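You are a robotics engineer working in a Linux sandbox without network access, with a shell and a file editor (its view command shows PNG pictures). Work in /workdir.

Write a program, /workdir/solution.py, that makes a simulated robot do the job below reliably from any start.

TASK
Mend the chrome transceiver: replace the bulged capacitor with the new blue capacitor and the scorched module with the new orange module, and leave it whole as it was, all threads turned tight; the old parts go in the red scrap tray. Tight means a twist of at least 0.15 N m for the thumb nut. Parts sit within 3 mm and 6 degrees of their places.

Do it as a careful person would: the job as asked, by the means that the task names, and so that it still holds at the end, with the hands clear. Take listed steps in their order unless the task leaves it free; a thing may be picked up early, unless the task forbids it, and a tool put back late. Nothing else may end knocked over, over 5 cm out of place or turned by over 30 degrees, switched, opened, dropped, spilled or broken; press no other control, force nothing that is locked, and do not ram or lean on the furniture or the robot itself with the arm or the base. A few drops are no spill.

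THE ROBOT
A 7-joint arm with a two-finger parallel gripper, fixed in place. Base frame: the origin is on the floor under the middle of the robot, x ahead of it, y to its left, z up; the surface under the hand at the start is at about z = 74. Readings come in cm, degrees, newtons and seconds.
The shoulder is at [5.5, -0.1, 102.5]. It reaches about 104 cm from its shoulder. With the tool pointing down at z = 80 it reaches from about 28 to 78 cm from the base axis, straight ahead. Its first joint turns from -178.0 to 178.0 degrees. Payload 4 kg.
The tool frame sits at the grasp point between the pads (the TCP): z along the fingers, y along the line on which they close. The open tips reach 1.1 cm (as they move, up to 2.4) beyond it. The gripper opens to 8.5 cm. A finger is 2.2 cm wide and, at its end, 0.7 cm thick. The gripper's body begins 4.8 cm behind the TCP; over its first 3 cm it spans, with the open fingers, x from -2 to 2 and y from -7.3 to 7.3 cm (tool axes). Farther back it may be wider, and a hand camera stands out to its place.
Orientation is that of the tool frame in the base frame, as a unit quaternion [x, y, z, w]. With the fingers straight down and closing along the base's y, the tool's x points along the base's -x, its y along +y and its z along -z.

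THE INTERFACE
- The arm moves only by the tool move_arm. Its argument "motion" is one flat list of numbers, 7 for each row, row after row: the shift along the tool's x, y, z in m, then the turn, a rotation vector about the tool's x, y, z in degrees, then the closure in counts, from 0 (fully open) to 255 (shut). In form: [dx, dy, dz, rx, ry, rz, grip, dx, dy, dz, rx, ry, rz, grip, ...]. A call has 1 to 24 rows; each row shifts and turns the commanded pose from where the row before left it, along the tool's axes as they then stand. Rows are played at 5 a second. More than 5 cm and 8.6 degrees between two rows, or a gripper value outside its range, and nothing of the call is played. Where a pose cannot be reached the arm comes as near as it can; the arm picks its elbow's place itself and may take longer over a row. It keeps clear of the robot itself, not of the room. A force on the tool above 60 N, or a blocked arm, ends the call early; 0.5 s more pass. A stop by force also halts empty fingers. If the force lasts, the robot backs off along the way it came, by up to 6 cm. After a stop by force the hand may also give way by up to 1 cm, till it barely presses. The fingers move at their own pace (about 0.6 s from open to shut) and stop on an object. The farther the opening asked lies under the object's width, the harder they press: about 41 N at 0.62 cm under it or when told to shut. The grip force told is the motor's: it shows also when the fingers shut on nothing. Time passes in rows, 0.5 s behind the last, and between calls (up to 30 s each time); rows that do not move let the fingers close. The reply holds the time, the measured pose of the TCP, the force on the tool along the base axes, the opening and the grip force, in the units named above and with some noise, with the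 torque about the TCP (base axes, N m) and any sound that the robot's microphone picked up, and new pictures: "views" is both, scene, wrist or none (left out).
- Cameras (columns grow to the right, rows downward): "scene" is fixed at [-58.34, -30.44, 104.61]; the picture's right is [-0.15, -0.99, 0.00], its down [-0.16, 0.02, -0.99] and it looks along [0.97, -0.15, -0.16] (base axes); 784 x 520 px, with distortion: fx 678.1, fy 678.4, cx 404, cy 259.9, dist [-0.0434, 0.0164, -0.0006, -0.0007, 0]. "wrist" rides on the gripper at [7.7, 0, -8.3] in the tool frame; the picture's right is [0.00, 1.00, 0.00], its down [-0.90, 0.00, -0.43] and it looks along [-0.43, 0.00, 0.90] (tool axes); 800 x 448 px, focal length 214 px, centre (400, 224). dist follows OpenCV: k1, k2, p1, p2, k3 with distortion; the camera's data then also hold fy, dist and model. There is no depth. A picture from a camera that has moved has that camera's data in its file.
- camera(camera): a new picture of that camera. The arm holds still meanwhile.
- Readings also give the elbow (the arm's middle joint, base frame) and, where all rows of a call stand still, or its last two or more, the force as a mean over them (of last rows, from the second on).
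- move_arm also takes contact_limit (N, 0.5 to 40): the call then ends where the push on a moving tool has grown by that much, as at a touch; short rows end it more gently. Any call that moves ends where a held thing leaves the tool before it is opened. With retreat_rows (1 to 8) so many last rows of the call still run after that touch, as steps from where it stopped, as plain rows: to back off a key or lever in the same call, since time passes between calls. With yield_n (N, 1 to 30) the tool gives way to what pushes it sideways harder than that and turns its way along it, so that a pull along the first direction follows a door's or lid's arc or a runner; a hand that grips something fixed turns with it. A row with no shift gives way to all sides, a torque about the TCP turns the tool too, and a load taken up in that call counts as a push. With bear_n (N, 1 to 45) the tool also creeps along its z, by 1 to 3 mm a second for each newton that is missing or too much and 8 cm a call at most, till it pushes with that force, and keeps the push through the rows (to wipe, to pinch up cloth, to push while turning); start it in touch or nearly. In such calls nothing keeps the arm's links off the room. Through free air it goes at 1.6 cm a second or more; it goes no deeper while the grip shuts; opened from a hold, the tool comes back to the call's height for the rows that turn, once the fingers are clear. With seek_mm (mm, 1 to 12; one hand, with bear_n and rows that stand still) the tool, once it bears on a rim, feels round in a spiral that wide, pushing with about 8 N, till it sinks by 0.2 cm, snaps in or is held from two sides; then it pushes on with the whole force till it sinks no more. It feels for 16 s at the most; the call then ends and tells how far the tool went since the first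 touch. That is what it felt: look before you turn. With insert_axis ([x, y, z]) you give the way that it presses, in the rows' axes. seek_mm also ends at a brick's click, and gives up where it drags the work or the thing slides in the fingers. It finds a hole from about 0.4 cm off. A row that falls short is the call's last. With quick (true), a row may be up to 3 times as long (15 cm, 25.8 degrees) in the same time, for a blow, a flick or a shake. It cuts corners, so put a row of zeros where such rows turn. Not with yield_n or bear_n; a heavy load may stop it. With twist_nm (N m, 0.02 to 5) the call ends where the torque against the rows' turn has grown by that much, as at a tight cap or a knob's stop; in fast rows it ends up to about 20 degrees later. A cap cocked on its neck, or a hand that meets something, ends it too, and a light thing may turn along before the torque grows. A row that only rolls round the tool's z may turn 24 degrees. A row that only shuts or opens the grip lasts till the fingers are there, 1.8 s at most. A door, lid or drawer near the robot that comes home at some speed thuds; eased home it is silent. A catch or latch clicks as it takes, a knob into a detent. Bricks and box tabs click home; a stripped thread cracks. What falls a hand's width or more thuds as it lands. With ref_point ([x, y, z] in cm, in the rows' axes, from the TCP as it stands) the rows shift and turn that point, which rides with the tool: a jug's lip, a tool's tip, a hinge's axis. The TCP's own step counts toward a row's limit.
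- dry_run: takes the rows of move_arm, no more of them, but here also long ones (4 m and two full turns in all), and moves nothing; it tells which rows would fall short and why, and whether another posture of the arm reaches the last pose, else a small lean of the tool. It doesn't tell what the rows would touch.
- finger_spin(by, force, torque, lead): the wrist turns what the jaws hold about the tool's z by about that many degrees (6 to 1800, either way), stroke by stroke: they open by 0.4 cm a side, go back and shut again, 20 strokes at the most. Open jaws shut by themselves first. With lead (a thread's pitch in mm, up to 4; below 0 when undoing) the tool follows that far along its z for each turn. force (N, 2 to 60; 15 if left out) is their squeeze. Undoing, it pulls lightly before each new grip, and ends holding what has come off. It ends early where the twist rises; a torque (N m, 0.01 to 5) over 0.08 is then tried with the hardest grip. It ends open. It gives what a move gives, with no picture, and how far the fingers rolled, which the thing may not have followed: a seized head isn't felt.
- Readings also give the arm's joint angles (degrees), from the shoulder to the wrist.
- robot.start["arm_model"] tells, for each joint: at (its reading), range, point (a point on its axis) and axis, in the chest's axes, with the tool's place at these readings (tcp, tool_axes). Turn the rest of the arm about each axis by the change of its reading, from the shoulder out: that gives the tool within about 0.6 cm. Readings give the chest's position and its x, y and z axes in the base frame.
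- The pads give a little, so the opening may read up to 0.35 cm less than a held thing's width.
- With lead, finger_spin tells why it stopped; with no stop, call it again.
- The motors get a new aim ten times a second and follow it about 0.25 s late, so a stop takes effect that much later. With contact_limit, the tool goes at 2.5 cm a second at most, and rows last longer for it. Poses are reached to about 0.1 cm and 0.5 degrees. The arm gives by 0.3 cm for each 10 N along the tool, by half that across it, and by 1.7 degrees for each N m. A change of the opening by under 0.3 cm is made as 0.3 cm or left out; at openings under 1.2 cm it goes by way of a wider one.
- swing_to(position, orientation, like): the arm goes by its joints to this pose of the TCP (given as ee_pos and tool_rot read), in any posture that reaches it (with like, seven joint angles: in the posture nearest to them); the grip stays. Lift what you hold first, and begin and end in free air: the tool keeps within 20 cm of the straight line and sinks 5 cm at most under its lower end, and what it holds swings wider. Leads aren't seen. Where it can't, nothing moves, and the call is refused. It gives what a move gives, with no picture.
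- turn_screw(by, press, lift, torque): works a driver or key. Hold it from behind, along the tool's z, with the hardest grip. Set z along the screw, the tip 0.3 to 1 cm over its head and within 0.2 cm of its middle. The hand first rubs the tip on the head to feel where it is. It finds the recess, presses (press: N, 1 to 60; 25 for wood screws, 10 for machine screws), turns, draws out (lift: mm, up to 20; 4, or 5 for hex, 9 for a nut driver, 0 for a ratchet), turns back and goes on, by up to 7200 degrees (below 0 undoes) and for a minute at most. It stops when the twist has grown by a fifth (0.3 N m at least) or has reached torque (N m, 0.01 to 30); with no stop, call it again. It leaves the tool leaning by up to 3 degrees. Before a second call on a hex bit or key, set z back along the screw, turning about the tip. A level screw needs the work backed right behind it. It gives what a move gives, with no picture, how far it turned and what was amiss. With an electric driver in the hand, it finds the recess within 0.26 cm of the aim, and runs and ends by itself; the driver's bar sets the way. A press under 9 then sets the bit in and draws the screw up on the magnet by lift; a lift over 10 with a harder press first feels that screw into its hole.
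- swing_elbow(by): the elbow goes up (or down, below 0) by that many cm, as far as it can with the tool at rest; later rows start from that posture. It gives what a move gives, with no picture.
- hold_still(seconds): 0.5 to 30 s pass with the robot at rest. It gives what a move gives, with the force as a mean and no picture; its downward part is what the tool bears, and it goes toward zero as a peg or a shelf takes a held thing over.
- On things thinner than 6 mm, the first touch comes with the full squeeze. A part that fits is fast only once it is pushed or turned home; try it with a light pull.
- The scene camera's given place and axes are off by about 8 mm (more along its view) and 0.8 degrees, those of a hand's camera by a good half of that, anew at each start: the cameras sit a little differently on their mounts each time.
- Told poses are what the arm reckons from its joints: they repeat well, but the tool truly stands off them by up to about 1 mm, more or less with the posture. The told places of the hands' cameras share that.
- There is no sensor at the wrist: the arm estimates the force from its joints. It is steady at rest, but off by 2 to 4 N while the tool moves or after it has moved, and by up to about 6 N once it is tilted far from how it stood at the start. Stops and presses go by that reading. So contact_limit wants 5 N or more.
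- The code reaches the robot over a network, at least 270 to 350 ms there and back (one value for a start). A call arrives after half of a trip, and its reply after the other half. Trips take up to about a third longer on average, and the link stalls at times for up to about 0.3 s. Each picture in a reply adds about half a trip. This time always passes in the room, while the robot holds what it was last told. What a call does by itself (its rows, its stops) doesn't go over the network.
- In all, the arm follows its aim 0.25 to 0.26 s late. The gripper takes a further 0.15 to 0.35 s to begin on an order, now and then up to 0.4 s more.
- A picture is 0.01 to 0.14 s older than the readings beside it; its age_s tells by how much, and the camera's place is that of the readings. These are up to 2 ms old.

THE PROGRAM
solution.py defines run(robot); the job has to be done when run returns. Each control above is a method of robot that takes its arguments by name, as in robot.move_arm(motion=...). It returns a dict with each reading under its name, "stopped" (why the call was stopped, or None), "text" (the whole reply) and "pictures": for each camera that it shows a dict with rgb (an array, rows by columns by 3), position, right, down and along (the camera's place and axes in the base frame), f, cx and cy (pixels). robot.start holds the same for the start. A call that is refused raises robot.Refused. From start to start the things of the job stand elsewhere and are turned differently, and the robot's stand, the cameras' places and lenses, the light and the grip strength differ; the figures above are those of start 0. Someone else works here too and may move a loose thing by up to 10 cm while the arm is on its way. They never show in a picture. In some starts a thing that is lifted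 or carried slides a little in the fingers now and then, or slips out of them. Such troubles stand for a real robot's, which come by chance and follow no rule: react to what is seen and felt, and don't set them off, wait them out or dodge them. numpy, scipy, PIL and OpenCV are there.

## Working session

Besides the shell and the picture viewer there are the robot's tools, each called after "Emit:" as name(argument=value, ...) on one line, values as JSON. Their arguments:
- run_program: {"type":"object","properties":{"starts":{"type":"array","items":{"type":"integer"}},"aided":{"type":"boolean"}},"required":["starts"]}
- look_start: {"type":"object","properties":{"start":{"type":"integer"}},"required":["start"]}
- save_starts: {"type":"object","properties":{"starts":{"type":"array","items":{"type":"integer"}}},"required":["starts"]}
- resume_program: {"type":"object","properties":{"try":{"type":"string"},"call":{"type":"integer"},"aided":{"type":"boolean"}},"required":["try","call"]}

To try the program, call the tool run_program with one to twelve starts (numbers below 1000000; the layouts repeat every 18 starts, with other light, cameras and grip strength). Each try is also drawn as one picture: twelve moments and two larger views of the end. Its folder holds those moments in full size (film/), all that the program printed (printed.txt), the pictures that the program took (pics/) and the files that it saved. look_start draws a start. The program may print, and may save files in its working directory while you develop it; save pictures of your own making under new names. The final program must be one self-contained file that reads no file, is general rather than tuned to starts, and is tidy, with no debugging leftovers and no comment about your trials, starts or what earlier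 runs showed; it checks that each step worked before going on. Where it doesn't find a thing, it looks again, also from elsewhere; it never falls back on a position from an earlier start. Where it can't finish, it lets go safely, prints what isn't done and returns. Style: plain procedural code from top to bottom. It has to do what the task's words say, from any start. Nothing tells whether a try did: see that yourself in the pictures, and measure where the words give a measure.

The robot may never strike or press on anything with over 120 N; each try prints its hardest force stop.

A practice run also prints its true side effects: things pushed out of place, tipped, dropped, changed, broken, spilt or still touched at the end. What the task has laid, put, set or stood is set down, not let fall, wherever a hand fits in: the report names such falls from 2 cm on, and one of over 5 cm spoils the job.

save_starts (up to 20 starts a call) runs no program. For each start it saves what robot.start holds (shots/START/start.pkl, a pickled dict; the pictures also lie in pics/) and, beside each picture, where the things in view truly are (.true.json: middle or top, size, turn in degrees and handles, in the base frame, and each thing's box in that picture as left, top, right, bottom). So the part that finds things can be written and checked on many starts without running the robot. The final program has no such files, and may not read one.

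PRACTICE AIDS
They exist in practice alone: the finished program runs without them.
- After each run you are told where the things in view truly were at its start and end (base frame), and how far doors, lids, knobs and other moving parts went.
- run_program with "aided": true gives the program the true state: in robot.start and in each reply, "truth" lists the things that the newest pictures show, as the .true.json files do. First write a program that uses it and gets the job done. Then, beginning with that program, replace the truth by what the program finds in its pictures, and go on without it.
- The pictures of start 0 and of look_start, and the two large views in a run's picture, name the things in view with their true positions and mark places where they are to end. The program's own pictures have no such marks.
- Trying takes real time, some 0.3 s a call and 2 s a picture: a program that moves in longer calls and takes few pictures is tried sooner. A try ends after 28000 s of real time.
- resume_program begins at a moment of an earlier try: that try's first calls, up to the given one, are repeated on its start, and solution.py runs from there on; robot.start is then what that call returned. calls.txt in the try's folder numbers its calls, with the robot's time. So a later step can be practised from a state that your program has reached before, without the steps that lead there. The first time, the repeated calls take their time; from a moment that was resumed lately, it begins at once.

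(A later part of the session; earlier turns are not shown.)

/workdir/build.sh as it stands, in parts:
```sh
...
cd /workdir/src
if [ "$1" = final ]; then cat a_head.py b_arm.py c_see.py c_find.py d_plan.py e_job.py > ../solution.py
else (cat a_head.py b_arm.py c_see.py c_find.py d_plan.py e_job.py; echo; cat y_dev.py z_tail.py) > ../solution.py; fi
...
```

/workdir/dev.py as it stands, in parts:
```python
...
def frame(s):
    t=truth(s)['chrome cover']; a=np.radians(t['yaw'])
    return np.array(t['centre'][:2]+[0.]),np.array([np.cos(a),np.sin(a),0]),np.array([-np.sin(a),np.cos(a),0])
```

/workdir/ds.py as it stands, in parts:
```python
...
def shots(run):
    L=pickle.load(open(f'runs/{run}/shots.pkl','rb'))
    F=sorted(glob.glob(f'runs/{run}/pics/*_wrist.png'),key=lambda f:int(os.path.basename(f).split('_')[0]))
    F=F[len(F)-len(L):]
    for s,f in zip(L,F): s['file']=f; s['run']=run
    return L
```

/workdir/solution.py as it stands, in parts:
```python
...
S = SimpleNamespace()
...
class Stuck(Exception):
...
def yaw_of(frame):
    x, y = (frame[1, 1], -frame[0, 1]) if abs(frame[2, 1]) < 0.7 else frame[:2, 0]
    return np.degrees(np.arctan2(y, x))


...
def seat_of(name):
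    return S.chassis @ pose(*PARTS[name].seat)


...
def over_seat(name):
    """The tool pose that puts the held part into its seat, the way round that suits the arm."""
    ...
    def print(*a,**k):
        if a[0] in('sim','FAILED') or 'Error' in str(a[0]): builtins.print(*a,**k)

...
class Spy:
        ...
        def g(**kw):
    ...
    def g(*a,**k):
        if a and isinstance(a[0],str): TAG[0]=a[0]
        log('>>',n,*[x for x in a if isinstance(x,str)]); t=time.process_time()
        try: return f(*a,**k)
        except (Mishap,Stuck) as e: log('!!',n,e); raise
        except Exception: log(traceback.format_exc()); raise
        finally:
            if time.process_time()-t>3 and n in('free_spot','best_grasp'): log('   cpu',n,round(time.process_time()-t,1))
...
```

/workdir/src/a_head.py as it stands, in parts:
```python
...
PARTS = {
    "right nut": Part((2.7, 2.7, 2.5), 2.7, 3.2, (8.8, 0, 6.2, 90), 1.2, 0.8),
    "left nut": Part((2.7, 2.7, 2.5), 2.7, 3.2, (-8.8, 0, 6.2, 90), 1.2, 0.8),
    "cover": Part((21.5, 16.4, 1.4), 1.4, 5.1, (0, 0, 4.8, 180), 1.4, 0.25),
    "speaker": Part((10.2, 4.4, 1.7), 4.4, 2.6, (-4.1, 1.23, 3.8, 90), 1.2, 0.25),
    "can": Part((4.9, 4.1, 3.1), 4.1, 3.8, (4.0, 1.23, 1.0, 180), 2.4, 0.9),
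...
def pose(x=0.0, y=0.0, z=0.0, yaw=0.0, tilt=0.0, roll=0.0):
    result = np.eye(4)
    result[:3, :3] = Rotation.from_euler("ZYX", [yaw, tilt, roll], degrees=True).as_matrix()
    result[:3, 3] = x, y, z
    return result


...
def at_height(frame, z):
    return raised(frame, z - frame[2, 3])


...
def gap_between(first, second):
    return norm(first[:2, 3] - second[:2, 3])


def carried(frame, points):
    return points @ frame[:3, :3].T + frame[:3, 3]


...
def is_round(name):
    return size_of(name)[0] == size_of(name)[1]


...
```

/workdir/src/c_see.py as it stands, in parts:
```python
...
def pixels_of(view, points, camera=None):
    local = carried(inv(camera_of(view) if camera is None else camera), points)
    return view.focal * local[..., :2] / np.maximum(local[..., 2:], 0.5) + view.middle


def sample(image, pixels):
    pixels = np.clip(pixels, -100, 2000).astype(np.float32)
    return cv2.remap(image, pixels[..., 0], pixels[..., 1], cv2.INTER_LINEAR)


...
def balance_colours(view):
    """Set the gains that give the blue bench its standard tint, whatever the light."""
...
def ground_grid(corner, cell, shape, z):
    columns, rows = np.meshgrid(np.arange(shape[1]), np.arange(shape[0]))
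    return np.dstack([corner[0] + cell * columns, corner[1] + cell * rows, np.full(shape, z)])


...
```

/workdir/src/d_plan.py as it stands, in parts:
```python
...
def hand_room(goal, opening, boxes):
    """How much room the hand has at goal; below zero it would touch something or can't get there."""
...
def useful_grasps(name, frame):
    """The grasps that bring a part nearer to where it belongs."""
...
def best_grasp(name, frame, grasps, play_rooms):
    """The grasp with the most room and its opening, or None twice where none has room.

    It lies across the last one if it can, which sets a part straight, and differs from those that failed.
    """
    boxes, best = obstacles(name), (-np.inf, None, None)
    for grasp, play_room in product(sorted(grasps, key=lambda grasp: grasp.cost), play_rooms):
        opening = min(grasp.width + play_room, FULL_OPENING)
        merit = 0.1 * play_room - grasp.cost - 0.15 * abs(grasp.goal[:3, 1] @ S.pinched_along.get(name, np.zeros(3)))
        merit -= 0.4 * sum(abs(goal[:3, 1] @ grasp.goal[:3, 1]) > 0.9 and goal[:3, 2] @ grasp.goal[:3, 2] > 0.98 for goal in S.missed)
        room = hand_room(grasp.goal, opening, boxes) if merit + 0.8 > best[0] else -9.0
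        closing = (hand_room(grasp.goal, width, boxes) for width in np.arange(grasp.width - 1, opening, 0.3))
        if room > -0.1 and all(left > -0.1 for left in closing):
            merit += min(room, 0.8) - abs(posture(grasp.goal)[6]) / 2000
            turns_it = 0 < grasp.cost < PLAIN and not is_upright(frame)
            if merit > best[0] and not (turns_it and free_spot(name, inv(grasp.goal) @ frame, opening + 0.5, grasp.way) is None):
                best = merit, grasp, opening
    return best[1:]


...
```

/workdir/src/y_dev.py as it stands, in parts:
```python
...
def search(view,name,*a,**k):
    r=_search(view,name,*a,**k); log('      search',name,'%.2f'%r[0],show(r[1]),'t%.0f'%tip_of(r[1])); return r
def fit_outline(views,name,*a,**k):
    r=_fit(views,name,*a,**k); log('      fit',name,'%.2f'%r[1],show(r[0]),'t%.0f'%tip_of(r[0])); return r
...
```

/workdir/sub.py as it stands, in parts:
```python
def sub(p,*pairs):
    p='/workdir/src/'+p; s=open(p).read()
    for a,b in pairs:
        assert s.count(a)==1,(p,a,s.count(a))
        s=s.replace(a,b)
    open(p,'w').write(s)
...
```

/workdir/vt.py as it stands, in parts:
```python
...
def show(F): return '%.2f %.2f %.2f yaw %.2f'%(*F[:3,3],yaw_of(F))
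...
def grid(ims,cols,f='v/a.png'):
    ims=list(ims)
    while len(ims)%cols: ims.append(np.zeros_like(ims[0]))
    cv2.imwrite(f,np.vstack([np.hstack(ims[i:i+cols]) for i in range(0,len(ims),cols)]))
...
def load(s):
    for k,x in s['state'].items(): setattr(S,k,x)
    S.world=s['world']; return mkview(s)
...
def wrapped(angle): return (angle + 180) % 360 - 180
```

View /workdir/v/a.png

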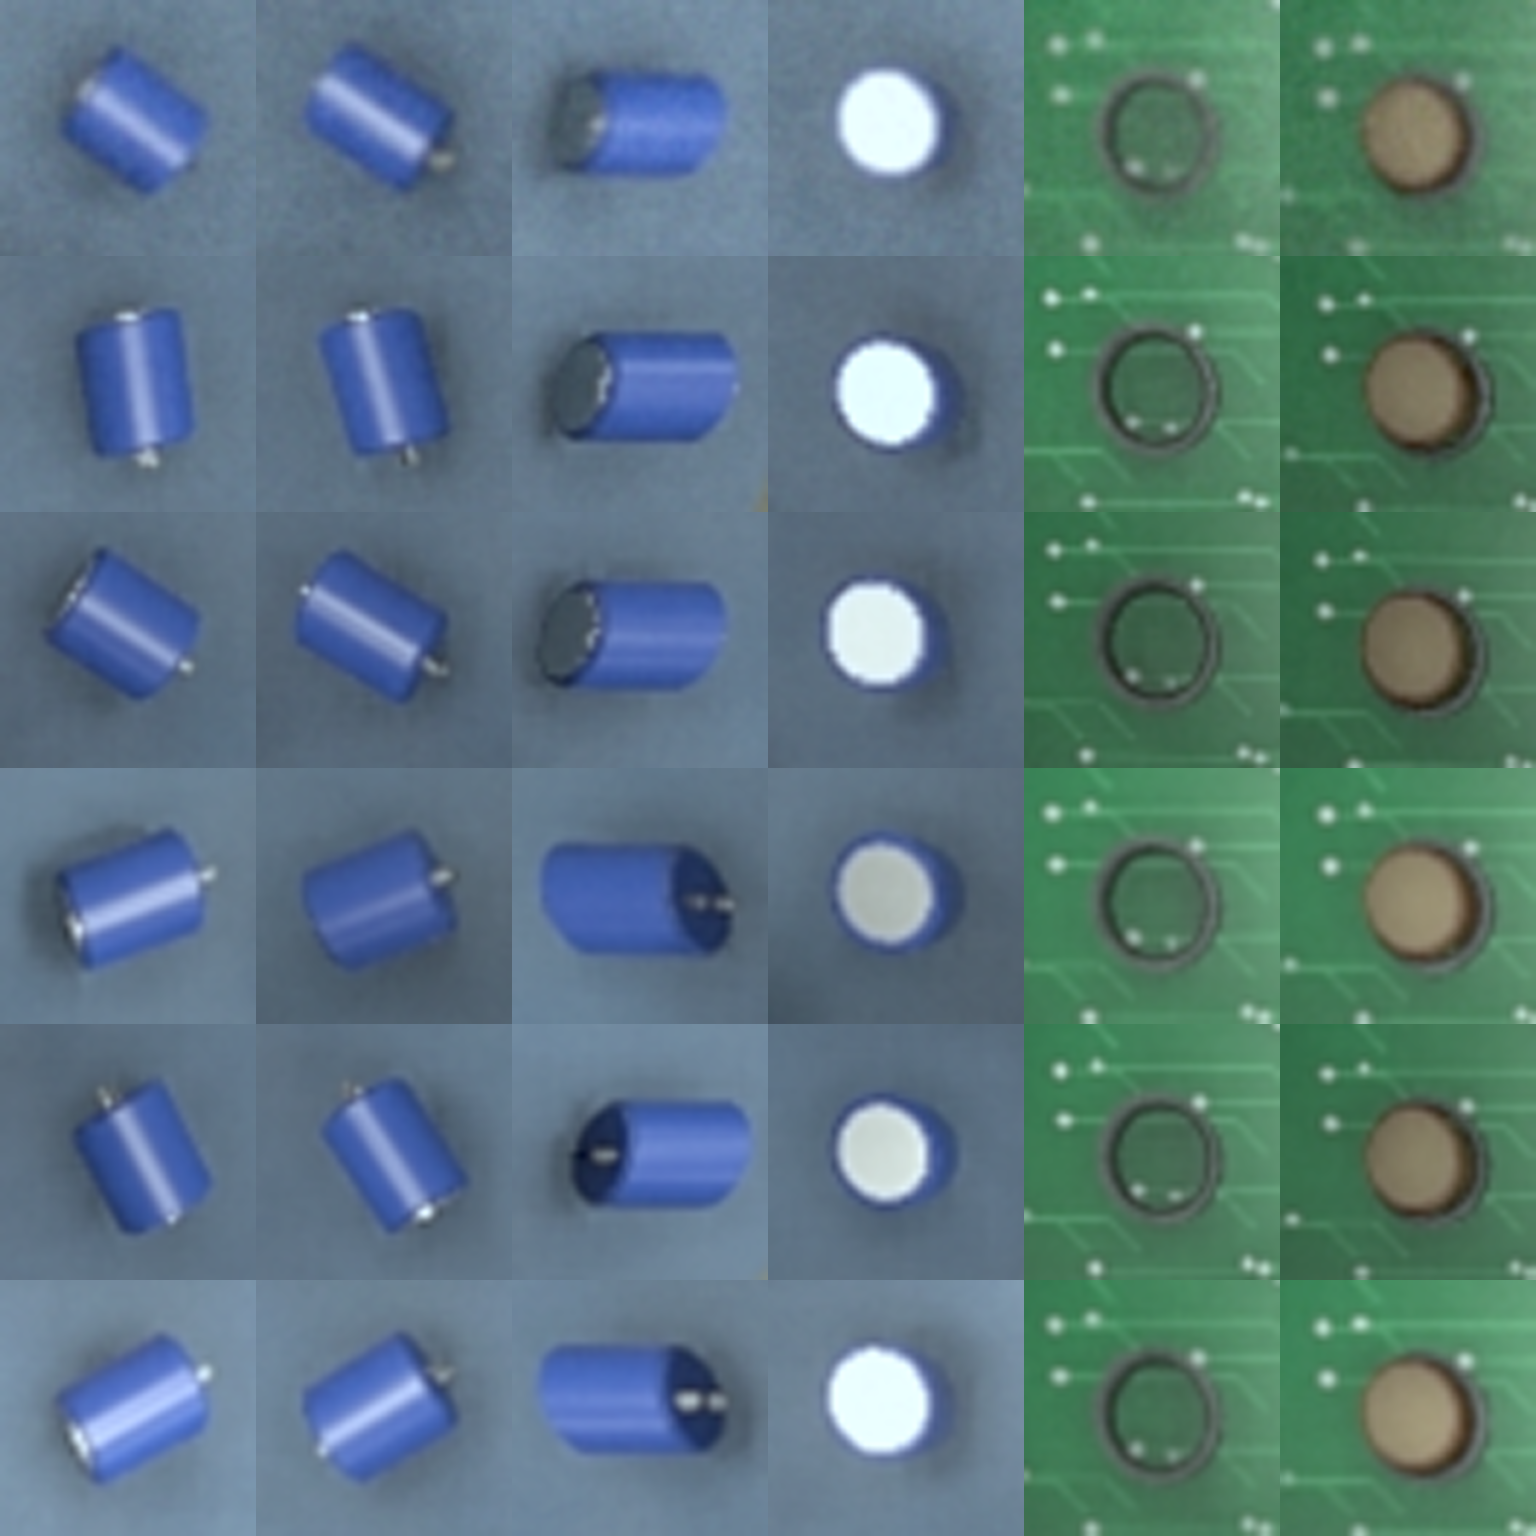

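```bash
cd /workdir && python - <<'E'
from sub import *
sub('d_plan.py',('''    It lies across the last one if it can, which sets a part straight, and differs from those that failed.
''','''    If it can, it lies across the last one, which sets a part straight, differs from those that failed,
    and takes the part the same way round as it came out of its seat.
'''),
('''        room = hand_room(grasp.goal, opening, boxes) if merit + 0.8''','''        merit -= 0.1 * (name in ("can", "speaker", "cover") and grasp.goal[:3, 0] @ frame[:3, 0] < 0)
        room = hand_room(grasp.goal, opening, boxes) if merit + 0.8'''))
E
python - <<'E'
from rp import *
import glob
for run in sorted(glob.glob('runs/043_start*')):
    L=shots(run[5:]); S.bare=np.load(run+'/bare.npy'); out=[]
    for name in ('can','speaker','cover'):
        s=[s for s in L if s['tag'].startswith('measure') and s['name']==name and 'new module' in s['state']['done']][0]; load(s); S.missed=[]
        F=S.place[name]; g,o=best_grasp(name,F,[*useful_grasps(name,F)],(1.2,.6)); S.grasp=inv(g.goal)@F
        out.append('%s c%.1f %4.0f %4.0f'%(name,g.cost,wrapped(yaw_of(g.goal)+180-yaw_of(F)),wrapped(yaw_of(over_seat(name)@S.grasp)-yaw_of(seat_of(name)))))
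    print(run[-3:],*out,sep=' | ')
E
rm -rf src_043; cp -r src src_043; ./build.sh final; wc -l solution.py; awk 'length>130' solution.py | wc -l; grep -n "open(\|pickle\|truth\|start " solution.py
```

```text
135 | can c0.0    0    0 | speaker c0.0    0    0 | cover c0.0   -0    0
136 | can c0.0   -0    0 | speaker c0.0    0    0 | cover c0.0   -0    0
137 | can c0.0    0    0 | speaker c0.0    0    0 | cover c0.0    0    0
138 | can c0.0    0    0 | speaker c0.0    0    0 | cover c0.0    0    0
139 | can c0.0    0    0 | speaker c0.0    0    0 | cover c0.0    0    0
140 | can c0.0    0    0 | speaker c0.0   -0    0 | cover c0.0    0    0
141 | can c0.0    0    0 | speaker c0.0   -0    0 | cover c0.0    0    0
142 | can c0.0    0    0 | speaker c0.0    0    0 | cover c0.0    0    0
143 | can c0.0    0    0 | speaker c0.0    0    0 | cover c0.0   -0    0
1530 solution.py
3
220:    start = S.aim
1076:    """How the shut fingertips can draw a part from a tight place: their poses at the start and the end, or None."""
1249:        start = S.aim
```

Emit:
run_program(starts=[144,145,146,147,148,149,150,151,152,153,154,155], aided=false)

```text
start 144: the program ran to its end; ended at 2144 s after 552 calls; force stops 0; side effects: none; picture: runs/044_start144/film.png
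truly, at the start (base frame, cm): chrome cover middle [35.9, -43.0, 81.0], turned -135.0 degrees; blue capacitor middle [13.0, -44.6, 74.9], turned 133.0 degrees; orange module middle [26.3, -52.7, 75.2], turned 77.0 degrees; thumb nut middle [42.1, -36.8, 81.4], turned -135.0 degrees; thumb nut middle [29.7, -49.2, 81.4], turned -135.0 degrees; red scrap tray top [18.7, -59.4, 74.4], turned 58.0 degrees; transceiver chassis middle [35.5, -42.5, 77.7], turned -135.0 degrees; red scrap tray middle [18.7, -59.4, 75.1], turned 58.0 degrees; transceiver leaflet middle [56.5, -59.1, 87.3], turned -152.0 degrees
truly, at the end (base frame, cm): chrome cover middle [35.9, -43.0, 81.0], turned -135.0 degrees; thumb nut middle [42.1, -36.8, 81.4], turned 43.0 degrees; thumb nut middle [29.7, -49.2, 81.4], turned 179.0 degrees; bulged capacitor middle [19.4, -57.9, 75.7], turned 148.0 degrees; scorched module middle [17.3, -61.6, 75.6], turned -122.0 degrees; red scrap tray top [18.7, -59.4, 74.4], turned 58.0 degrees; transceiver chassis middle [35.4, -42.5, 77.7], turned -135.0 degrees; transceiver leaflet middle [56.5, -59.1, 87.3], turned -152.0 degrees; red scrap tray middle [18.7, -59.4, 75.1], turned 58.0 degrees
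the fingers did not get the new capacitor: trying again
the cover slipped out of the fingers: trying again
the new module slipped out of the fingers: trying again
the new module had to be drawn into the open: trying again

start 145: the program ran to its end; ended at 1818 s after 457 calls; force stops 0; side effects: none; picture: runs/044_start145/film.png
truly, at the start (base frame, cm): chrome cover middle [43.0, -35.9, 81.0], turned -135.0 degrees; blue capacitor middle [31.4, -25.6, 74.9], turned -136.0 degrees; orange module middle [13.5, -47.5, 75.2], turned 123.0 degrees; thumb nut middle [49.2, -29.7, 81.4], turned -135.0 degrees; thumb nut middle [36.8, -42.2, 81.4], turned -135.0 degrees; red scrap tray top [30.6, -49.9, 74.4], turned -148.0 degrees
truly, at the end (base frame, cm): chrome cover middle [42.2, -36.5, 81.0], turned -131.0 degrees; thumb nut middle [47.9, -29.8, 81.4], turned -76.0 degrees; thumb nut middle [36.4, -43.1, 81.4], turned 99.0 degrees; bulged capacitor middle [29.3, -50.5, 75.7], turned 152.0 degrees; scorched module middle [32.8, -48.5, 75.6], turned -148.0 degrees; red scrap tray top [30.6, -49.9, 74.4], turned -148.0 degrees; transceiver chassis middle [41.6, -36.0, 77.7], turned -131.0 degrees; transceiver leaflet middle [63.0, -49.5, 87.3], turned -139.0 degrees; red scrap tray middle [30.6, -49.9, 75.1], turned -148.0 degrees
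the fingers did not get the new capacitor: trying again

start 146: the program ran to its end; ended at 1762 s after 429 calls; force stops 0; side effects: none; picture: runs/044_start146/film.png
truly, at the start (base frame, cm): chrome cover middle [43.0, -50.1, 81.0], turned -135.0 degrees; blue capacitor middle [25.1, -61.0, 74.9], turned -43.0 degrees; orange module middle [27.8, -45.1, 75.2], turned 149.0 degrees; thumb nut middle [49.2, -43.9, 81.4], turned -135.0 degrees; thumb nut middle [36.8, -56.3, 81.4], turned -135.0 degrees; red scrap tray top [31.0, -68.5, 74.4], turned -135.0 degrees
truly, at the end (base frame, cm): chrome cover middle [43.0, -50.1, 81.0], turned -135.0 degrees; thumb nut middle [49.2, -43.9, 81.4], turned -73.0 degrees; thumb nut middle [36.7, -56.3, 81.4], turned -176.0 degrees; bulged capacitor middle [29.8, -69.6, 75.7], turned -45.0 degrees; scorched module middle [32.6, -66.7, 75.6], turned -135.0 degrees; red scrap tray top [31.0, -68.5, 74.4], turned -135.0 degrees; transceiver chassis middle [42.5, -49.6, 77.7], turned -135.0 degrees; transceiver leaflet middle [67.9, -65.1, 87.3], turned -138.0 degrees; red scrap tray middle [31.0, -68.5, 75.1], turned -135.0 degrees

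start 147: the program ran to its end; ended at 1692 s after 410 calls; force stops 0; side effects: none; picture: runs/044_start147/film.png
truly, at the start (base frame, cm): chrome cover middle [43.0, -50.1, 81.0], turned -135.0 degrees; blue capacitor middle [55.6, -37.7, 74.9], turned -105.0 degrees; orange module middle [18.8, -52.2, 75.2], turned -111.0 degrees; thumb nut middle [49.2, -43.9, 81.4], turned -135.0 degrees; thumb nut middle [36.8, -56.3, 81.4], turned -135.0 degrees; red scrap tray top [31.0, -68.5, 74.4], turned -135.0 degrees
truly, at the end (base frame, cm): chrome cover middle [43.1, -50.1, 81.0], turned -135.0 degrees; thumb nut middle [49.2, -43.8, 81.4], turned 111.0 degrees; thumb nut middle [36.8, -56.3, 81.4], turned -114.0 degrees; bulged capacitor middle [30.0, -69.6, 75.7], turned -45.0 degrees; scorched module middle [32.6, -66.6, 75.6], turned -135.0 degrees; red scrap tray top [31.0, -68.5, 74.4], turned -135.0 degrees; transceiver chassis middle [42.5, -49.6, 77.7], turned -135.0 degrees; transceiver leaflet middle [57.1, -73.0, 87.3], turned -131.0 degrees; red scrap tray middle [31.0, -68.5, 75.1], turned -135.0 degrees

start 148: the program ran to its end; ended at 1773 s after 427 calls; force stops 0; side effects: none; picture: runs/044_start148/film.png
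truly, at the start (base frame, cm): chrome cover middle [43.0, 50.1, 81.0], turned -45.0 degrees; blue capacitor middle [43.6, 28.6, 74.9], turned 81.0 degrees; orange module middle [59.0, 24.6, 75.2], turned 86.0 degrees; thumb nut middle [36.8, 56.3, 81.4], turned -45.0 degrees; thumb nut middle [49.2, 43.8, 81.4], turned -45.0 degrees; red scrap tray top [61.4, 38.0, 74.4], turned -45.0 degrees; transceiver chassis middle [42.5, 49.6, 77.7], turned -45.0 degrees
truly, at the end (base frame, cm): chrome cover middle [43.0, 50.1, 81.0], turned -45.0 degrees; thumb nut middle [36.8, 56.3, 81.4], turned 128.0 degrees; thumb nut middle [49.2, 43.9, 81.4], turned -41.0 degrees; bulged capacitor middle [61.0, 38.3, 75.7], turned -105.0 degrees; scorched module middle [63.9, 35.6, 75.4], turned 135.0 degrees; red scrap tray top [61.4, 38.0, 74.4], turned -45.0 degrees; transceiver chassis middle [42.5, 49.6, 77.7], turned -45.0 degrees; transceiver leaflet middle [54.8, 76.0, 87.3], turned -33.0 degrees; red scrap tray middle [61.4, 38.0, 75.1], turned -45.0 degrees
the old module slipped out of the fingers: trying again

start 149: the program ran to its end; ended at 1690 s after 399 calls; force stops 0; side effects: none; picture: runs/044_start149/film.png
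truly, at the start (base frame, cm): chrome cover middle [46.5, -53.6, 81.0], turned -135.0 degrees; blue capacitor middle [19.0, -59.5, 74.9], turned 116.0 degrees; orange module middle [35.5, -43.0, 75.2], turned -126.0 degrees; thumb nut middle [52.7, -47.4, 81.4], turned -135.0 degrees; thumb nut middle [40.3, -59.8, 81.4], turned -135.0 degrees; red scrap tray top [33.4, -67.7, 74.4], turned -170.0 degrees
truly, at the end (base frame, cm): chrome cover middle [46.5, -53.6, 81.0], turned -135.0 degrees; thumb nut middle [52.7, -47.4, 81.4], turned 86.0 degrees; thumb nut middle [40.3, -59.8, 81.4], turned -140.0 degrees; bulged capacitor middle [32.0, -69.3, 75.7], turned 100.0 degrees; scorched module middle [34.8, -67.4, 75.6], turned -110.0 degrees; red scrap tray top [33.4, -67.7, 74.4], turned -170.0 degrees; transceiver chassis middle [46.0, -53.1, 77.7], turned -135.0 degrees; red scrap tray middle [33.4, -67.7, 75.1], turned -170.0 degrees; transceiver leaflet middle [62.7, -80.9, 87.3], turned -140.0 degrees

start 150: the program ran to its end; ended at 1729 s after 448 calls; force stops 0; side effects: none; picture: runs/044_start150/film.png
truly, at the start (base frame, cm): chrome cover middle [43.0, -43.0, 81.0], turned -135.0 degrees; blue capacitor middle [21.0, -51.6, 75.4], turned 123.0 degrees; orange module middle [25.1, -44.1, 75.2], turned -66.0 degrees; thumb nut middle [49.2, -36.8, 81.4], turned -135.0 degrees; thumb nut middle [36.8, -49.2, 81.4], turned -135.0 degrees; red scrap tray top [31.2, -59.1, 74.4], turned -136.0 degrees
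truly, at the end (base frame, cm): chrome cover middle [43.0, -43.0, 81.0], turned -135.0 degrees; thumb nut middle [49.2, -36.8, 81.4], turned -73.0 degrees; thumb nut middle [36.8, -49.2, 81.4], turned 88.0 degrees; bulged capacitor middle [32.3, -57.8, 75.7], turned 134.0 degrees; scorched module middle [29.4, -60.9, 75.6], turned -136.0 degrees; red scrap tray top [31.2, -59.1, 74.4], turned -136.0 degrees; transceiver chassis middle [42.5, -42.5, 77.7], turned -135.0 degrees; transceiver leaflet middle [67.4, -60.3, 87.3], turned -127.0 degrees; red scrap tray middle [31.2, -59.1, 75.1], turned -136.0 degrees

start 151: the program ran to its end; ended at 1677 s after 402 calls; force stops 0; side effects: none; picture: runs/044_start151/film.png
truly, at the start (base frame, cm): chrome cover middle [39.4, -39.5, 81.0], turned -135.0 degrees; blue capacitor middle [12.2, -53.3, 74.9], turned 113.0 degrees; orange module middle [14.6, -42.1, 75.2], turned 99.0 degrees; thumb nut middle [45.7, -33.2, 81.4], turned -135.0 degrees; thumb nut middle [33.2, -45.7, 81.4], turned -135.0 degrees; red scrap tray top [24.8, -55.4, 74.4], turned 140.0 degrees; transceiver chassis middle [39.0, -39.0, 77.7], turned -135.0 degrees; red scrap tray middle [24.8, -55.4, 75.1], turned 140.0 degrees; short bubble sheet middle [10.5, -64.9, 74.2], its own corners [[6.9, -51.5, 74.2], [-3.0, -61.4, 74.2], [14.0, -78.4, 74.2], [23.9, -68.5, 74.2]], 100% lying open; transceiver leaflet middle [61.7, -49.2, 87.3], turned -144.0 degrees
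truly, at the end (base frame, cm): chrome cover middle [39.5, -39.5, 81.0], turned -136.0 degrees; thumb nut middle [45.7, -33.3, 81.4], turned 10.0 degrees; thumb nut middle [33.2, -45.7, 81.4], turned 11.0 degrees; bulged capacitor middle [25.7, -56.4, 75.7], turned -130.0 degrees; scorched module middle [22.9, -53.9, 75.6], turned 140.0 degrees; red scrap tray top [24.8, -55.4, 74.4], turned 140.0 degrees; transceiver chassis middle [39.0, -39.0, 77.7], turned -135.0 degrees; transceiver leaflet middle [61.7, -49.2, 87.3], turned -144.0 degrees; red scrap tray middle [24.8, -55.4, 75.1], turned 140.0 degrees

start 152: the program ran to its end; ended at 1671 s after 414 calls; force stops 0; side effects: none; picture: runs/044_start152/film.png
truly, at the start (base frame, cm): chrome cover middle [50.1, -43.0, 81.0], turned -135.0 degrees; blue capacitor middle [25.3, -57.9, 74.9], turned -90.0 degrees; orange module middle [22.8, -48.2, 75.2], turned -84.0 degrees; thumb nut middle [56.3, -36.8, 81.4], turned -135.0 degrees; thumb nut middle [43.8, -49.2, 81.4], turned -135.0 degrees; red scrap tray top [39.9, -59.8, 74.4], turned 21.0 degrees; short bubble sheet middle [21.1, -68.5, 74.2], its own corners [[17.5, -55.0, 74.2], [7.6, -64.9, 74.2], [24.6, -81.9, 74.2], [34.5, -72.0, 74.2]], 100% lying open
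truly, at the end (base frame, cm): chrome cover middle [50.2, -43.0, 81.0], turned -135.0 degrees; thumb nut middle [56.3, -36.8, 81.4], turned 18.0 degrees; thumb nut middle [43.9, -49.2, 81.4], turned -94.0 degrees; bulged capacitor middle [39.3, -60.0, 75.7], turned -99.0 degrees; scorched module middle [36.7, -61.0, 75.6], turned -159.0 degrees; red scrap tray top [39.9, -59.8, 74.4], turned 21.0 degrees; transceiver chassis middle [49.6, -42.5, 77.7], turned -135.0 degrees; transceiver leaflet middle [65.3, -66.0, 87.3], turned -129.0 degrees; red scrap tray middle [39.9, -59.8, 75.1], turned 21.0 degrees
the speaker slipped out of the fingers: trying again

start 153: the program ran to its end; ended at 1694 s after 414 calls; force stops 0; side effects: none; picture: runs/044_start153/film.png
truly, at the start (base frame, cm): chrome cover middle [46.5, -46.5, 81.0], turned -135.0 degrees; blue capacitor middle [26.3, -62.3, 74.9], turned -169.0 degrees; orange module middle [33.8, -37.5, 75.2], turned 141.0 degrees; thumb nut middle [52.7, -40.3, 81.4], turned -135.0 degrees; thumb nut middle [40.3, -52.8, 81.4], turned -135.0 degrees; red scrap tray top [36.8, -63.3, 74.4], turned 55.0 degrees; transceiver chassis middle [46.1, -46.1, 77.7], turned -135.0 degrees; red scrap tray middle [36.8, -63.3, 75.1], turned 55.0 degrees; short bubble sheet middle [17.5, -72.0, 74.2], its own corners [[14.0, -58.6, 74.2], [4.1, -68.4, 74.2], [21.1, -85.4, 74.2], [31.0, -75.5, 74.2]], 100% lying open
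truly, at the end (base frame, cm): chrome cover middle [46.5, -46.5, 81.0], turned -135.0 degrees; thumb nut middle [52.8, -40.3, 81.4], turned -120.0 degrees; thumb nut middle [40.3, -52.7, 81.4], turned -93.0 degrees; bulged capacitor middle [38.1, -61.2, 75.7], turned -125.0 degrees; scorched module middle [35.3, -65.4, 75.6], turned -125.0 degrees; red scrap tray top [36.8, -63.3, 74.4], turned 55.0 degrees; transceiver chassis middle [46.1, -46.0, 77.7], turned -135.0 degrees; transceiver leaflet middle [72.6, -54.9, 87.3], turned -131.0 degrees; red scrap tray middle [36.8, -63.3, 75.1], turned 55.0 degrees
the fingers did not get the can: trying again

start 154: the program ran to its end; ended at 1676 s after 421 calls; force stops 0; side effects: none; picture: runs/044_start154/film.png
truly, at the start (base frame, cm): chrome cover middle [46.5, -39.5, 81.0], turned -135.0 degrees; blue capacitor middle [15.5, -47.0, 74.9], turned 148.0 degrees; orange module middle [31.8, -48.4, 75.2], turned 90.0 degrees; thumb nut middle [52.7, -33.2, 81.4], turned -135.0 degrees; thumb nut middle [40.3, -45.7, 81.4], turned -135.0 degrees; red scrap tray top [34.5, -57.8, 74.4], turned -135.0 degrees; transceiver chassis middle [46.1, -39.0, 77.7], turned -135.0 degrees; red scrap tray middle [34.5, -57.8, 75.1], turned -135.0 degrees; transceiver leaflet middle [70.5, -55.1, 87.3], turned -133.0 degrees
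truly, at the end (base frame, cm): chrome cover middle [46.7, -39.5, 81.0], turned -135.0 degrees; thumb nut middle [52.8, -33.2, 81.4], turned -78.0 degrees; thumb nut middle [40.4, -45.7, 81.4], turned 112.0 degrees; bulged capacitor middle [34.8, -57.6, 75.7], turned 165.0 degrees; scorched module middle [31.9, -60.3, 75.6], turned -135.0 degrees; red scrap tray top [34.5, -57.9, 74.4], turned -135.0 degrees; transceiver chassis middle [46.1, -39.0, 77.7], turned -135.0 degrees; transceiver leaflet middle [70.5, -55.1, 87.3], turned -133.0 degrees; red scrap tray middle [34.5, -57.9, 75.1], turned -135.0 degrees

start 155: the program ran to its end; ended at 1763 s after 460 calls; force stops 0; side effects: none; picture: runs/044_start155/film.png
truly, at the start (base frame, cm): chrome cover middle [43.0, 50.1, 81.0], turned -45.0 degrees; blue capacitor middle [58.4, 25.5, 74.9], turned -75.0 degrees; orange module middle [38.7, 33.2, 75.2], turned 21.0 degrees; thumb nut middle [36.8, 56.3, 81.4], turned -45.0 degrees; thumb nut middle [49.2, 43.8, 81.4], turned -45.0 degrees; red scrap tray top [61.4, 38.0, 74.4], turned -45.0 degrees; red scrap tray middle [61.4, 38.0, 75.1], turned -45.0 degrees; transceiver chassis middle [42.5, 49.6, 77.7], turned -45.0 degrees; short bubble sheet middle [68.4, 21.1, 74.2], its own corners [[55.0, 17.5, 74.2], [64.9, 7.6, 74.2], [81.9, 24.6, 74.2], [72.0, 34.5, 74.2]], 100% lying open
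truly, at the end (base frame, cm): chrome cover middle [43.0, 50.1, 81.0], turned -45.0 degrees; thumb nut middle [36.8, 56.3, 81.4], turned 21.0 degrees; thumb nut middle [49.2, 43.8, 81.4], turned 124.0 degrees; bulged capacitor middle [61.0, 38.4, 75.7], turned -105.0 degrees; scorched module middle [63.8, 35.5, 75.6], turned -45.0 degrees; red scrap tray top [61.4, 38.0, 74.4], turned -45.0 degrees; transceiver chassis middle [42.5, 49.6, 77.7], turned -45.0 degrees; transceiver leaflet middle [57.0, 73.6, 87.3], turned -34.0 degrees; red scrap tray middle [61.4, 38.0, 75.1], turned -45.0 degrees
the fingers did not get the new capacitor: trying again
```

```bash
cd /workdir && ls runs/044_start145 runs/044_start145/pics | head -24; cat runs/044_start145/pics/010_wrist.json | head -40; sed -n '1,12p' runs/044_start145/calls.txt
```

```text
runs/044_start145:
calls.txt
film
film.png
pics
printed.txt
solution.py

runs/044_start145/pics:
000_scene.json
000_scene.png
000_wrist.json
000_wrist.png
001_wrist.json
001_wrist.png
004_wrist.json
004_wrist.png
006_wrist.json
006_wrist.png
010_wrist.json
010_wrist.png
013_wrist.json
013_wrist.png
016_wrist.json
{"position": [41.93, -35.0, 106.06], "right": [-0.9082, 0.4185, 0.0021], "down": [0.3946, 0.8546, 0.3378], "along": [0.1395, 0.3077, -0.9412], "f": 213.9, "cx": 400.0, "cy": 224.0, "age_s": 0.04}1 1.1 s move_arm
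2 9.1 s swing_to
3 10.3 s move_arm
4 13.8 s swing_to
5 15.0 s move_arm
6 20.9 s swing_to
7 22.2 s move_arm
8 31.7 s swing_to
9 33.0 s move_arm
10 37.3 s swing_to
11 38.5 s move_arm
12 41.8 s swing_to
```

View /workdir/runs/044_start145/film.png

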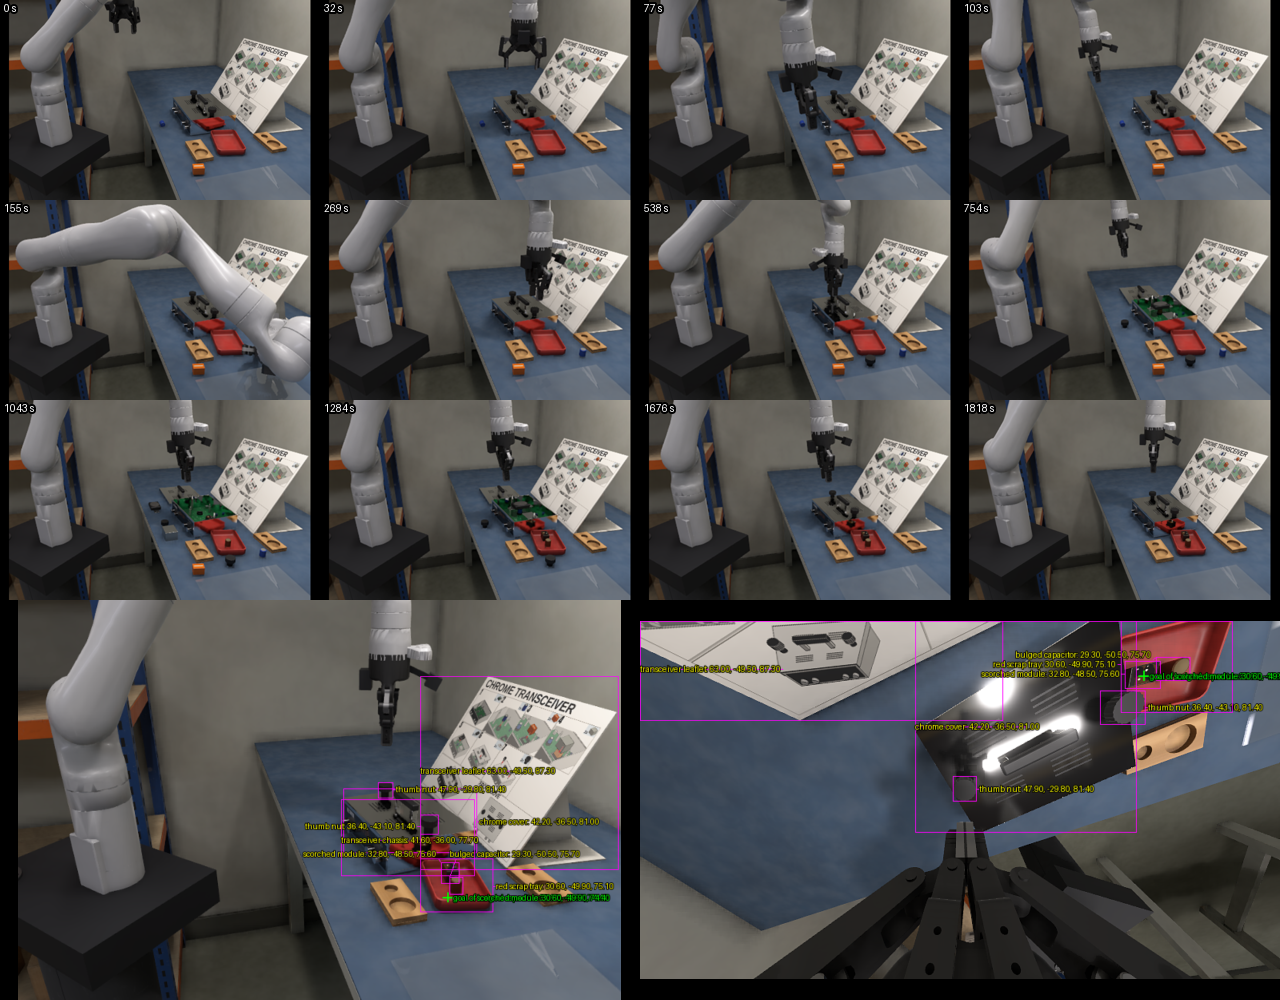

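```bash
cd /workdir && cat > fin.py <<'E'
# checks on a final-build run from its pictures alone
from vt import *
import glob,sys,re
def pics(run):
    out=[]
    for f in sorted(glob.glob(f'runs/{run}/pics/*_wrist.png'),key=lambda f:int(f.split('/')[-1].split('_')[0])):
        p=json.load(open(f[:-3]+'json')); told=np.eye(4); told[:3]=np.column_stack([p[k] for k in('right','down','along','position')])
        out.append((int(f.split('/')[-1].split('_')[0]),f,told,p))
    return out
CAM=np.array([[0,-.9,-.43,7.7],[1,0,0,0],[0,-.43,.9,-8.3],[0,0,0,1]])
def view(e):
    n,f,told,p=e
    return SimpleNamespace(rgb=cv2.imread(f)[:,:,::-1].astype(np.float32),told=told,focal=p['f'],tones={},middle=np.array([p['cx'],p['cy']])-.5,opening=5.0,from_tool=inv(CAM),n=n)
def setup(run):
    P=pics(run); S.mount=np.eye(4); S.gains=np.ones(3,np.float32); S.bench=None
    i=[k for k,e in enumerate(P) if abs(e[2][2,3]-104)<.3][0]
    T=P[i][2]; S.world=pose(*T[:2,3],0,np.degrees(np.arctan2(T[1,0],T[0,0])))
    V=[view(e) for e in P[i:i+5]]; balance_colours(V[0])
    _,F=search(V[0],'cover',pose(z=78.8),12,range(-30,30,2)); F,q=fit_outline(V,'cover',F,(12,8,4,2,2),calibrate=True)
    S.world=at_height(S.world@F,0); out=[]
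    for e in P[i+5:]:
        C=inv(S.world)@e[2]
        if abs(C[2,3]-102)<.4 and norm(C[:2,3])<3.5: out.append(view(e))
    return out,P
def chassis(v):
    a=search(v,'chassis',pose(z=74),4,range(-8,9,2)); kind='chassis'
    if a[0]<.4: a=search(v,'cover',pose(z=78.8),4,range(-8,9,2)); kind='cover'
    F,q=fit_outline([v],kind,a[1],(8,4,2)); return kind,at_height(F,74)
def flat(v,F,z,cell=.05,w=22,h=11):
    g=ground_grid((-w/2,-h/2+1.2),cell,(int(h/cell),int(w/cell)),z)[::-1]
    im=sample(v.rgb*S.gains,pixels_of(v,carried(F,g))); return (255*np.clip(im/255,0,1)**.7).astype(np.uint8)[:,:,::-1].copy()
if __name__=='__main__':
    ims=[]
    for run in sys.argv[1:]:
        V,P=setup(run); R=[(v,*chassis(v)) for v in V]; prev=R[0][2]; msg=[]
        for v,k,F in R:
            if gap_between(F,prev)>.3 or abs(yaw_of(F)-yaw_of(prev))>1: msg.append('pic %d %s'%(v.n,show(F)))
            prev=F
        print(run,'chassis moves:',msg)
        O=[r for r in R if r[1]=='chassis']; row=[]
        def inside(v,F,name,kind):
            G,q=fit_outline([v],kind,F@pose(*PARTS[name].seat),(3,2)); D=inv(F@pose(*PARTS[name].seat))@G
            return '%s %.2f %4.1f q%.1f'%(name.split()[-1][:4],norm(D[:2,3]),0 if is_round(name) else yaw_of(D),q)
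        def best(name,kind):
            c=[(search(v,kind,F@pose(*PARTS[name].seat),.3,[0])[0],i) for i,(v,k,F) in enumerate(O)]
            top=max(c)[0]; return O[max(i for s,i in c if s>.8*top)]
        v,k,F=best('new module','new module'); a=flat(v,F,3.4); txt=[inside(v,F,'new capacitor','new capacitor'),inside(v,F,'new module','new module')]
        v,k,F=O[-1]; b=flat(v,F,4.6); txt+=[inside(v,F,'can','can'),inside(v,F,'speaker','speaker')]
        print('   ',' | '.join(txt)); cv2.putText(a,run[-3:],(4,22),0,.8,(255,255,255),2); ims+=[a,b]
    grid(ims,4)
E
python fin.py $(cd runs; ls -d 044_*)
```

```text
044_start144 chassis moves: ['pic 360 -0.15 0.23 74.00 yaw 0.06', 'pic 525 0.06 -0.01 74.00 yaw 0.42']
    capa 0.00  0.0 q0.0 | modu 0.26  0.1 q0.0 | can 0.26 -2.2 q0.2 | spea 0.04  0.0 q0.0
044_start145 chassis moves: ['pic 85 1.02 -0.25 74.00 yaw 4.35']
    capa 0.09  0.0 q1.0 | modu 0.26 -3.0 q0.2 | can 0.05 -0.2 q0.5 | spea 0.05 -0.0 q0.9
044_start146 chassis moves: []
    capa 0.10  0.0 q1.0 | modu 0.27  0.2 q0.5 | can 0.05 -0.1 q0.5 | spea 0.12 -0.1 q0.9
044_start147 chassis moves: []
    capa 0.10  0.0 q1.0 | modu 0.29  0.2 q0.4 | can 0.03 -0.0 q0.1 | spea 0.06  0.0 q0.9
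044_start148 chassis moves: []
    capa 0.11  0.0 q1.0 | modu 0.29 -4.6 q0.5 | can 0.07  0.1 q0.4 | spea 0.07  0.2 q0.9
044_start149 chassis moves: []
    capa 0.10  0.0 q1.0 | modu 0.20  0.1 q0.4 | can 0.02  0.7 q0.1 | spea 0.17 -0.0 q0.9
044_start150 chassis moves: ['pic 217 -3.50 2.08 74.00 yaw -1.99', 'pic 236 1.14 -1.83 74.00 yaw -14.29', 'pic 399 -2.49 2.00 74.00 yaw -14.13', 'pic 421 -3.31 -0.99 74.00 yaw -14.32', 'pic 439 1.27 -2.12 74.00 yaw -14.05', 'pic 460 -3.30 -0.98 74.00 yaw -14.33', 'pic 479 1.27 -2.14 74.00 yaw -14.09']Traceback (most recent call last):
  File "/workdir/fin.py", line 47, in <module>
    v,k,F=best('new module','new module'); a=flat(v,F,3.4); txt=[inside(v,F,'new capacitor','new capacitor'),inside(v,F,'new module','new module')]
          ~~~~^^^^^^^^^^^^^^^^^^^^^^^^^^^
  File "/workdir/fin.py", line 46, in best
    top=max(c)[0]; return O[max(i for s,i in c if s>.8*top)]
                            ~~~^^^^^^^^^^^^^^^^^^^^^^^^^^^^
ValueError: max() iterable argument is empty
```

View /workdir/v/a.png

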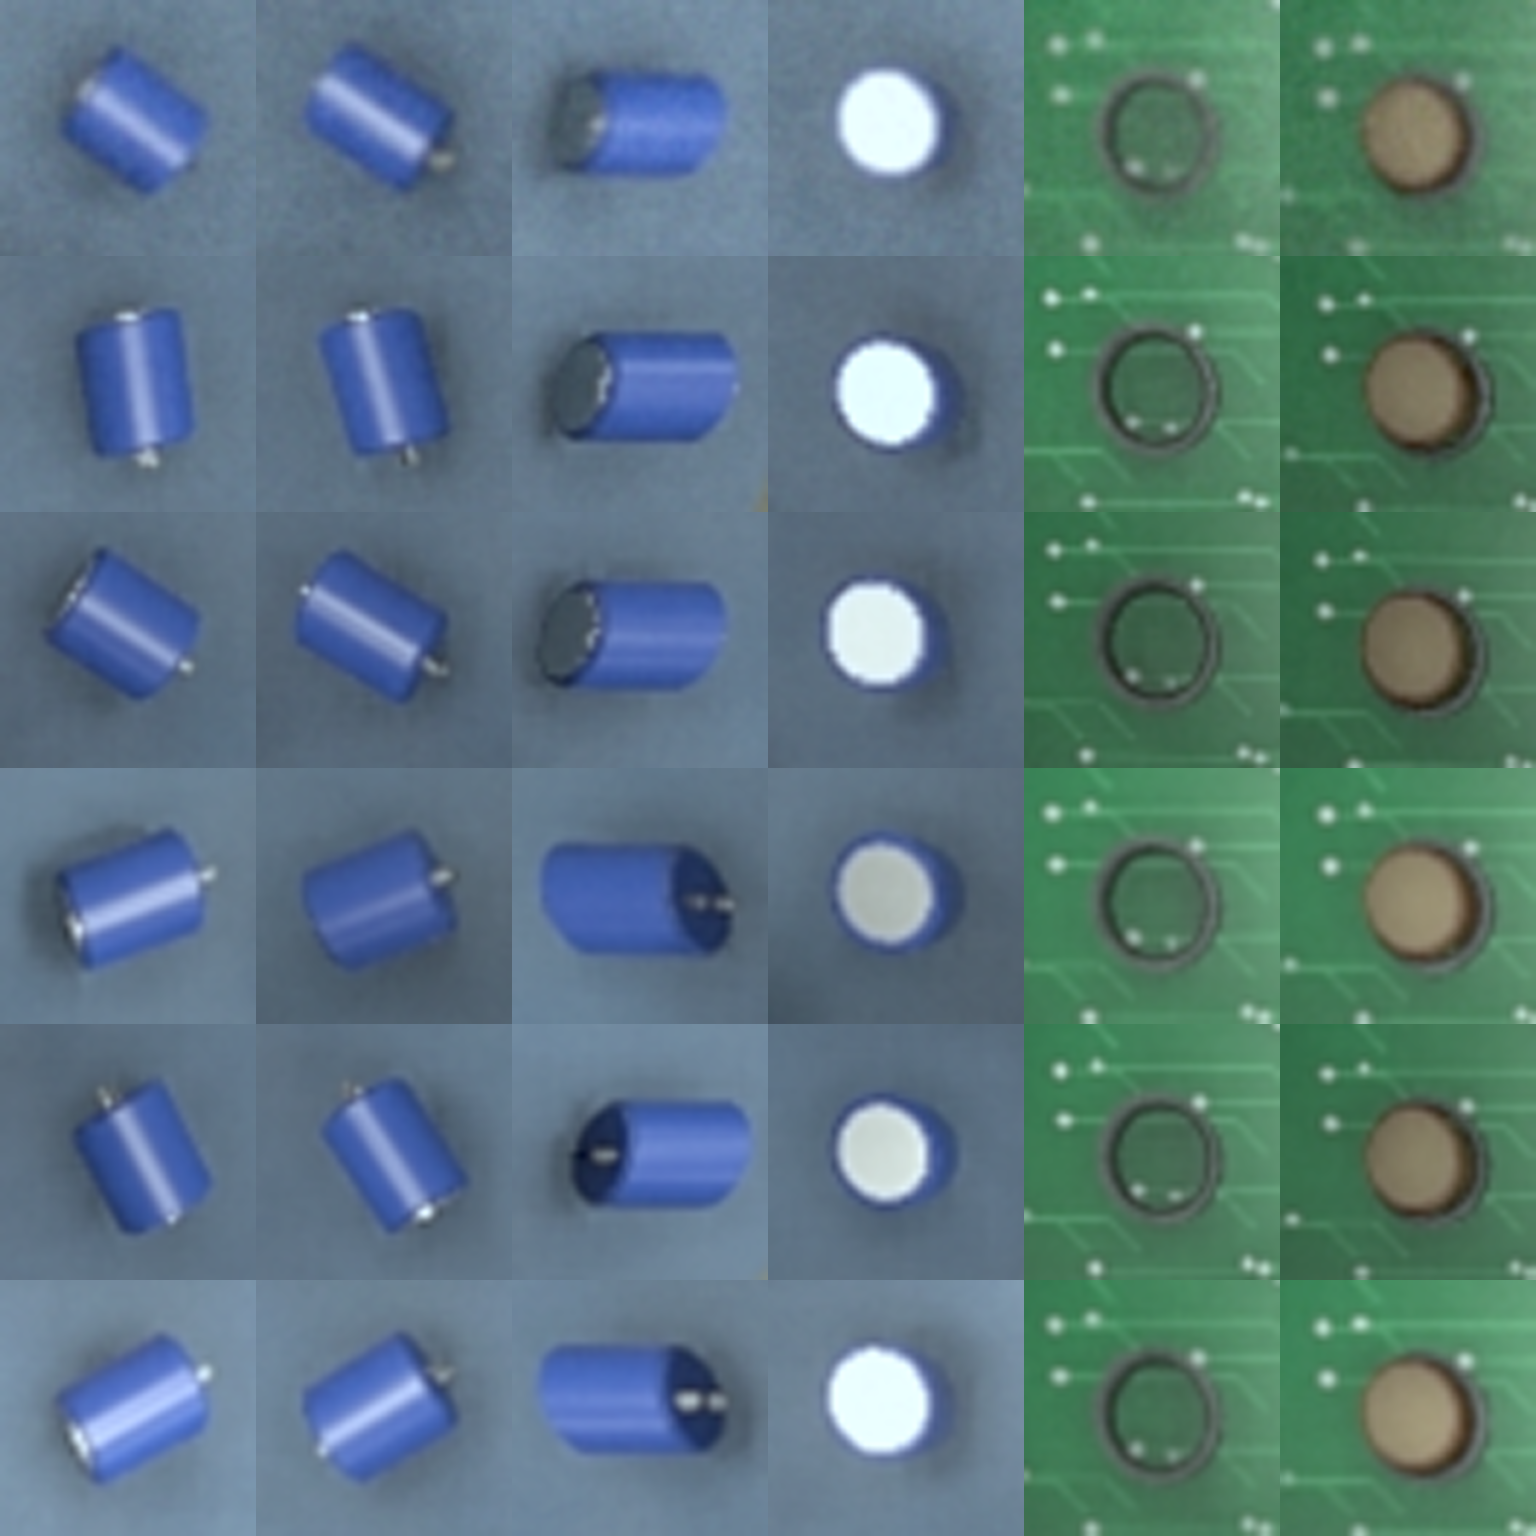

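```bash
cd /workdir && python - <<'E'
s=open('fin.py').read()
s=s.replace("""    T=P[i][2]; S.world=pose(*T[:2,3],0,np.degrees(np.arctan2(T[1,0],T[0,0])))
""","""    T=P[i+3][2]; S.world=pose(*P[i][2][:2,3],0,np.degrees(np.arctan2(T[1,0],T[0,0])))
""").replace("12,range(-30,30,2)); F,q","14,range(-30,30,2)); F,q")
s=s.replace("""        v,k,F=best('new module','new module'); a=""","""        v,k,F=[r for r in O if search(r[0],'new module',r[2]@pose(*PARTS['new module'].seat),.3,[0])[0]>.3][-1]; a=""")
open('fin.py','w').write(s)
E
rm v/a.png; python fin.py $(cd runs; ls -d 044_*)
```

```text
044_start144 chassis moves: []Traceback (most recent call last):
  File "/workdir/fin.py", line 47, in <module>
    v,k,F=[r for r in O if search(r[0],'new module',r[2]@pose(*PARTS['new module'].seat),.3,[0])[0]>.3][-1]; a=flat(v,F,3.4); txt=[inside(v,F,'new capacitor','new capacitor'),inside(v,F,'new module','new module')]
          ~~~~~~~~~~~~~~~~~~~~~~~~~~~~~~~~~~~~~~~~~~~~~~~~~~~~~~~~~~~~~~~~~~~~~~~~~~~~~~~~~~~~~~~~~~~~~^^^^
IndexError: list index out of range
```

```bash
cd /workdir && python - <<'E'
from fin import *
V,P=setup('044_start144'); print([(e[0],np.round((inv(S.world)@e[2])[:3,3],1).tolist()) for e in P[:10]]); print(S.gains,[v.n for v in V])
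ims=[]
for v in V[-16:]:
    im=v.rgb[20:300,220:620,::-1].astype(np.uint8).copy(); cv2.putText(im,str(v.n),(4,22),0,.8,(255,255,255),2); ims.append(im)
grid(ims,4)
E
```

```text
[(0, [9.2, -16.1, 111.3]), (1, [9.1, -16.1, 111.3]), (4, [0.9, 4.0, 116.9]), (7, [-3.2, -1.6, 104.0]), (9, [-0.4, -1.1, 106.0]), (12, [-0.4, -1.1, 106.1]), (15, [13.6, -2.9, 101.1]), (17, [-14.4, -1.4, 101.0]), (20, [21.9, -2.0, 110.1]), (23, [-0.1, -5.9, 110.0])]
[0.9  1.   1.04] [39, 53, 85, 122, 151, 160, 169, 189, 198, 207, 227, 258, 277, 300, 319, 342, 360, 378, 392, 404, 418, 440, 459, 478, 499, 525, 546, 555, 567, 587, 596]
```

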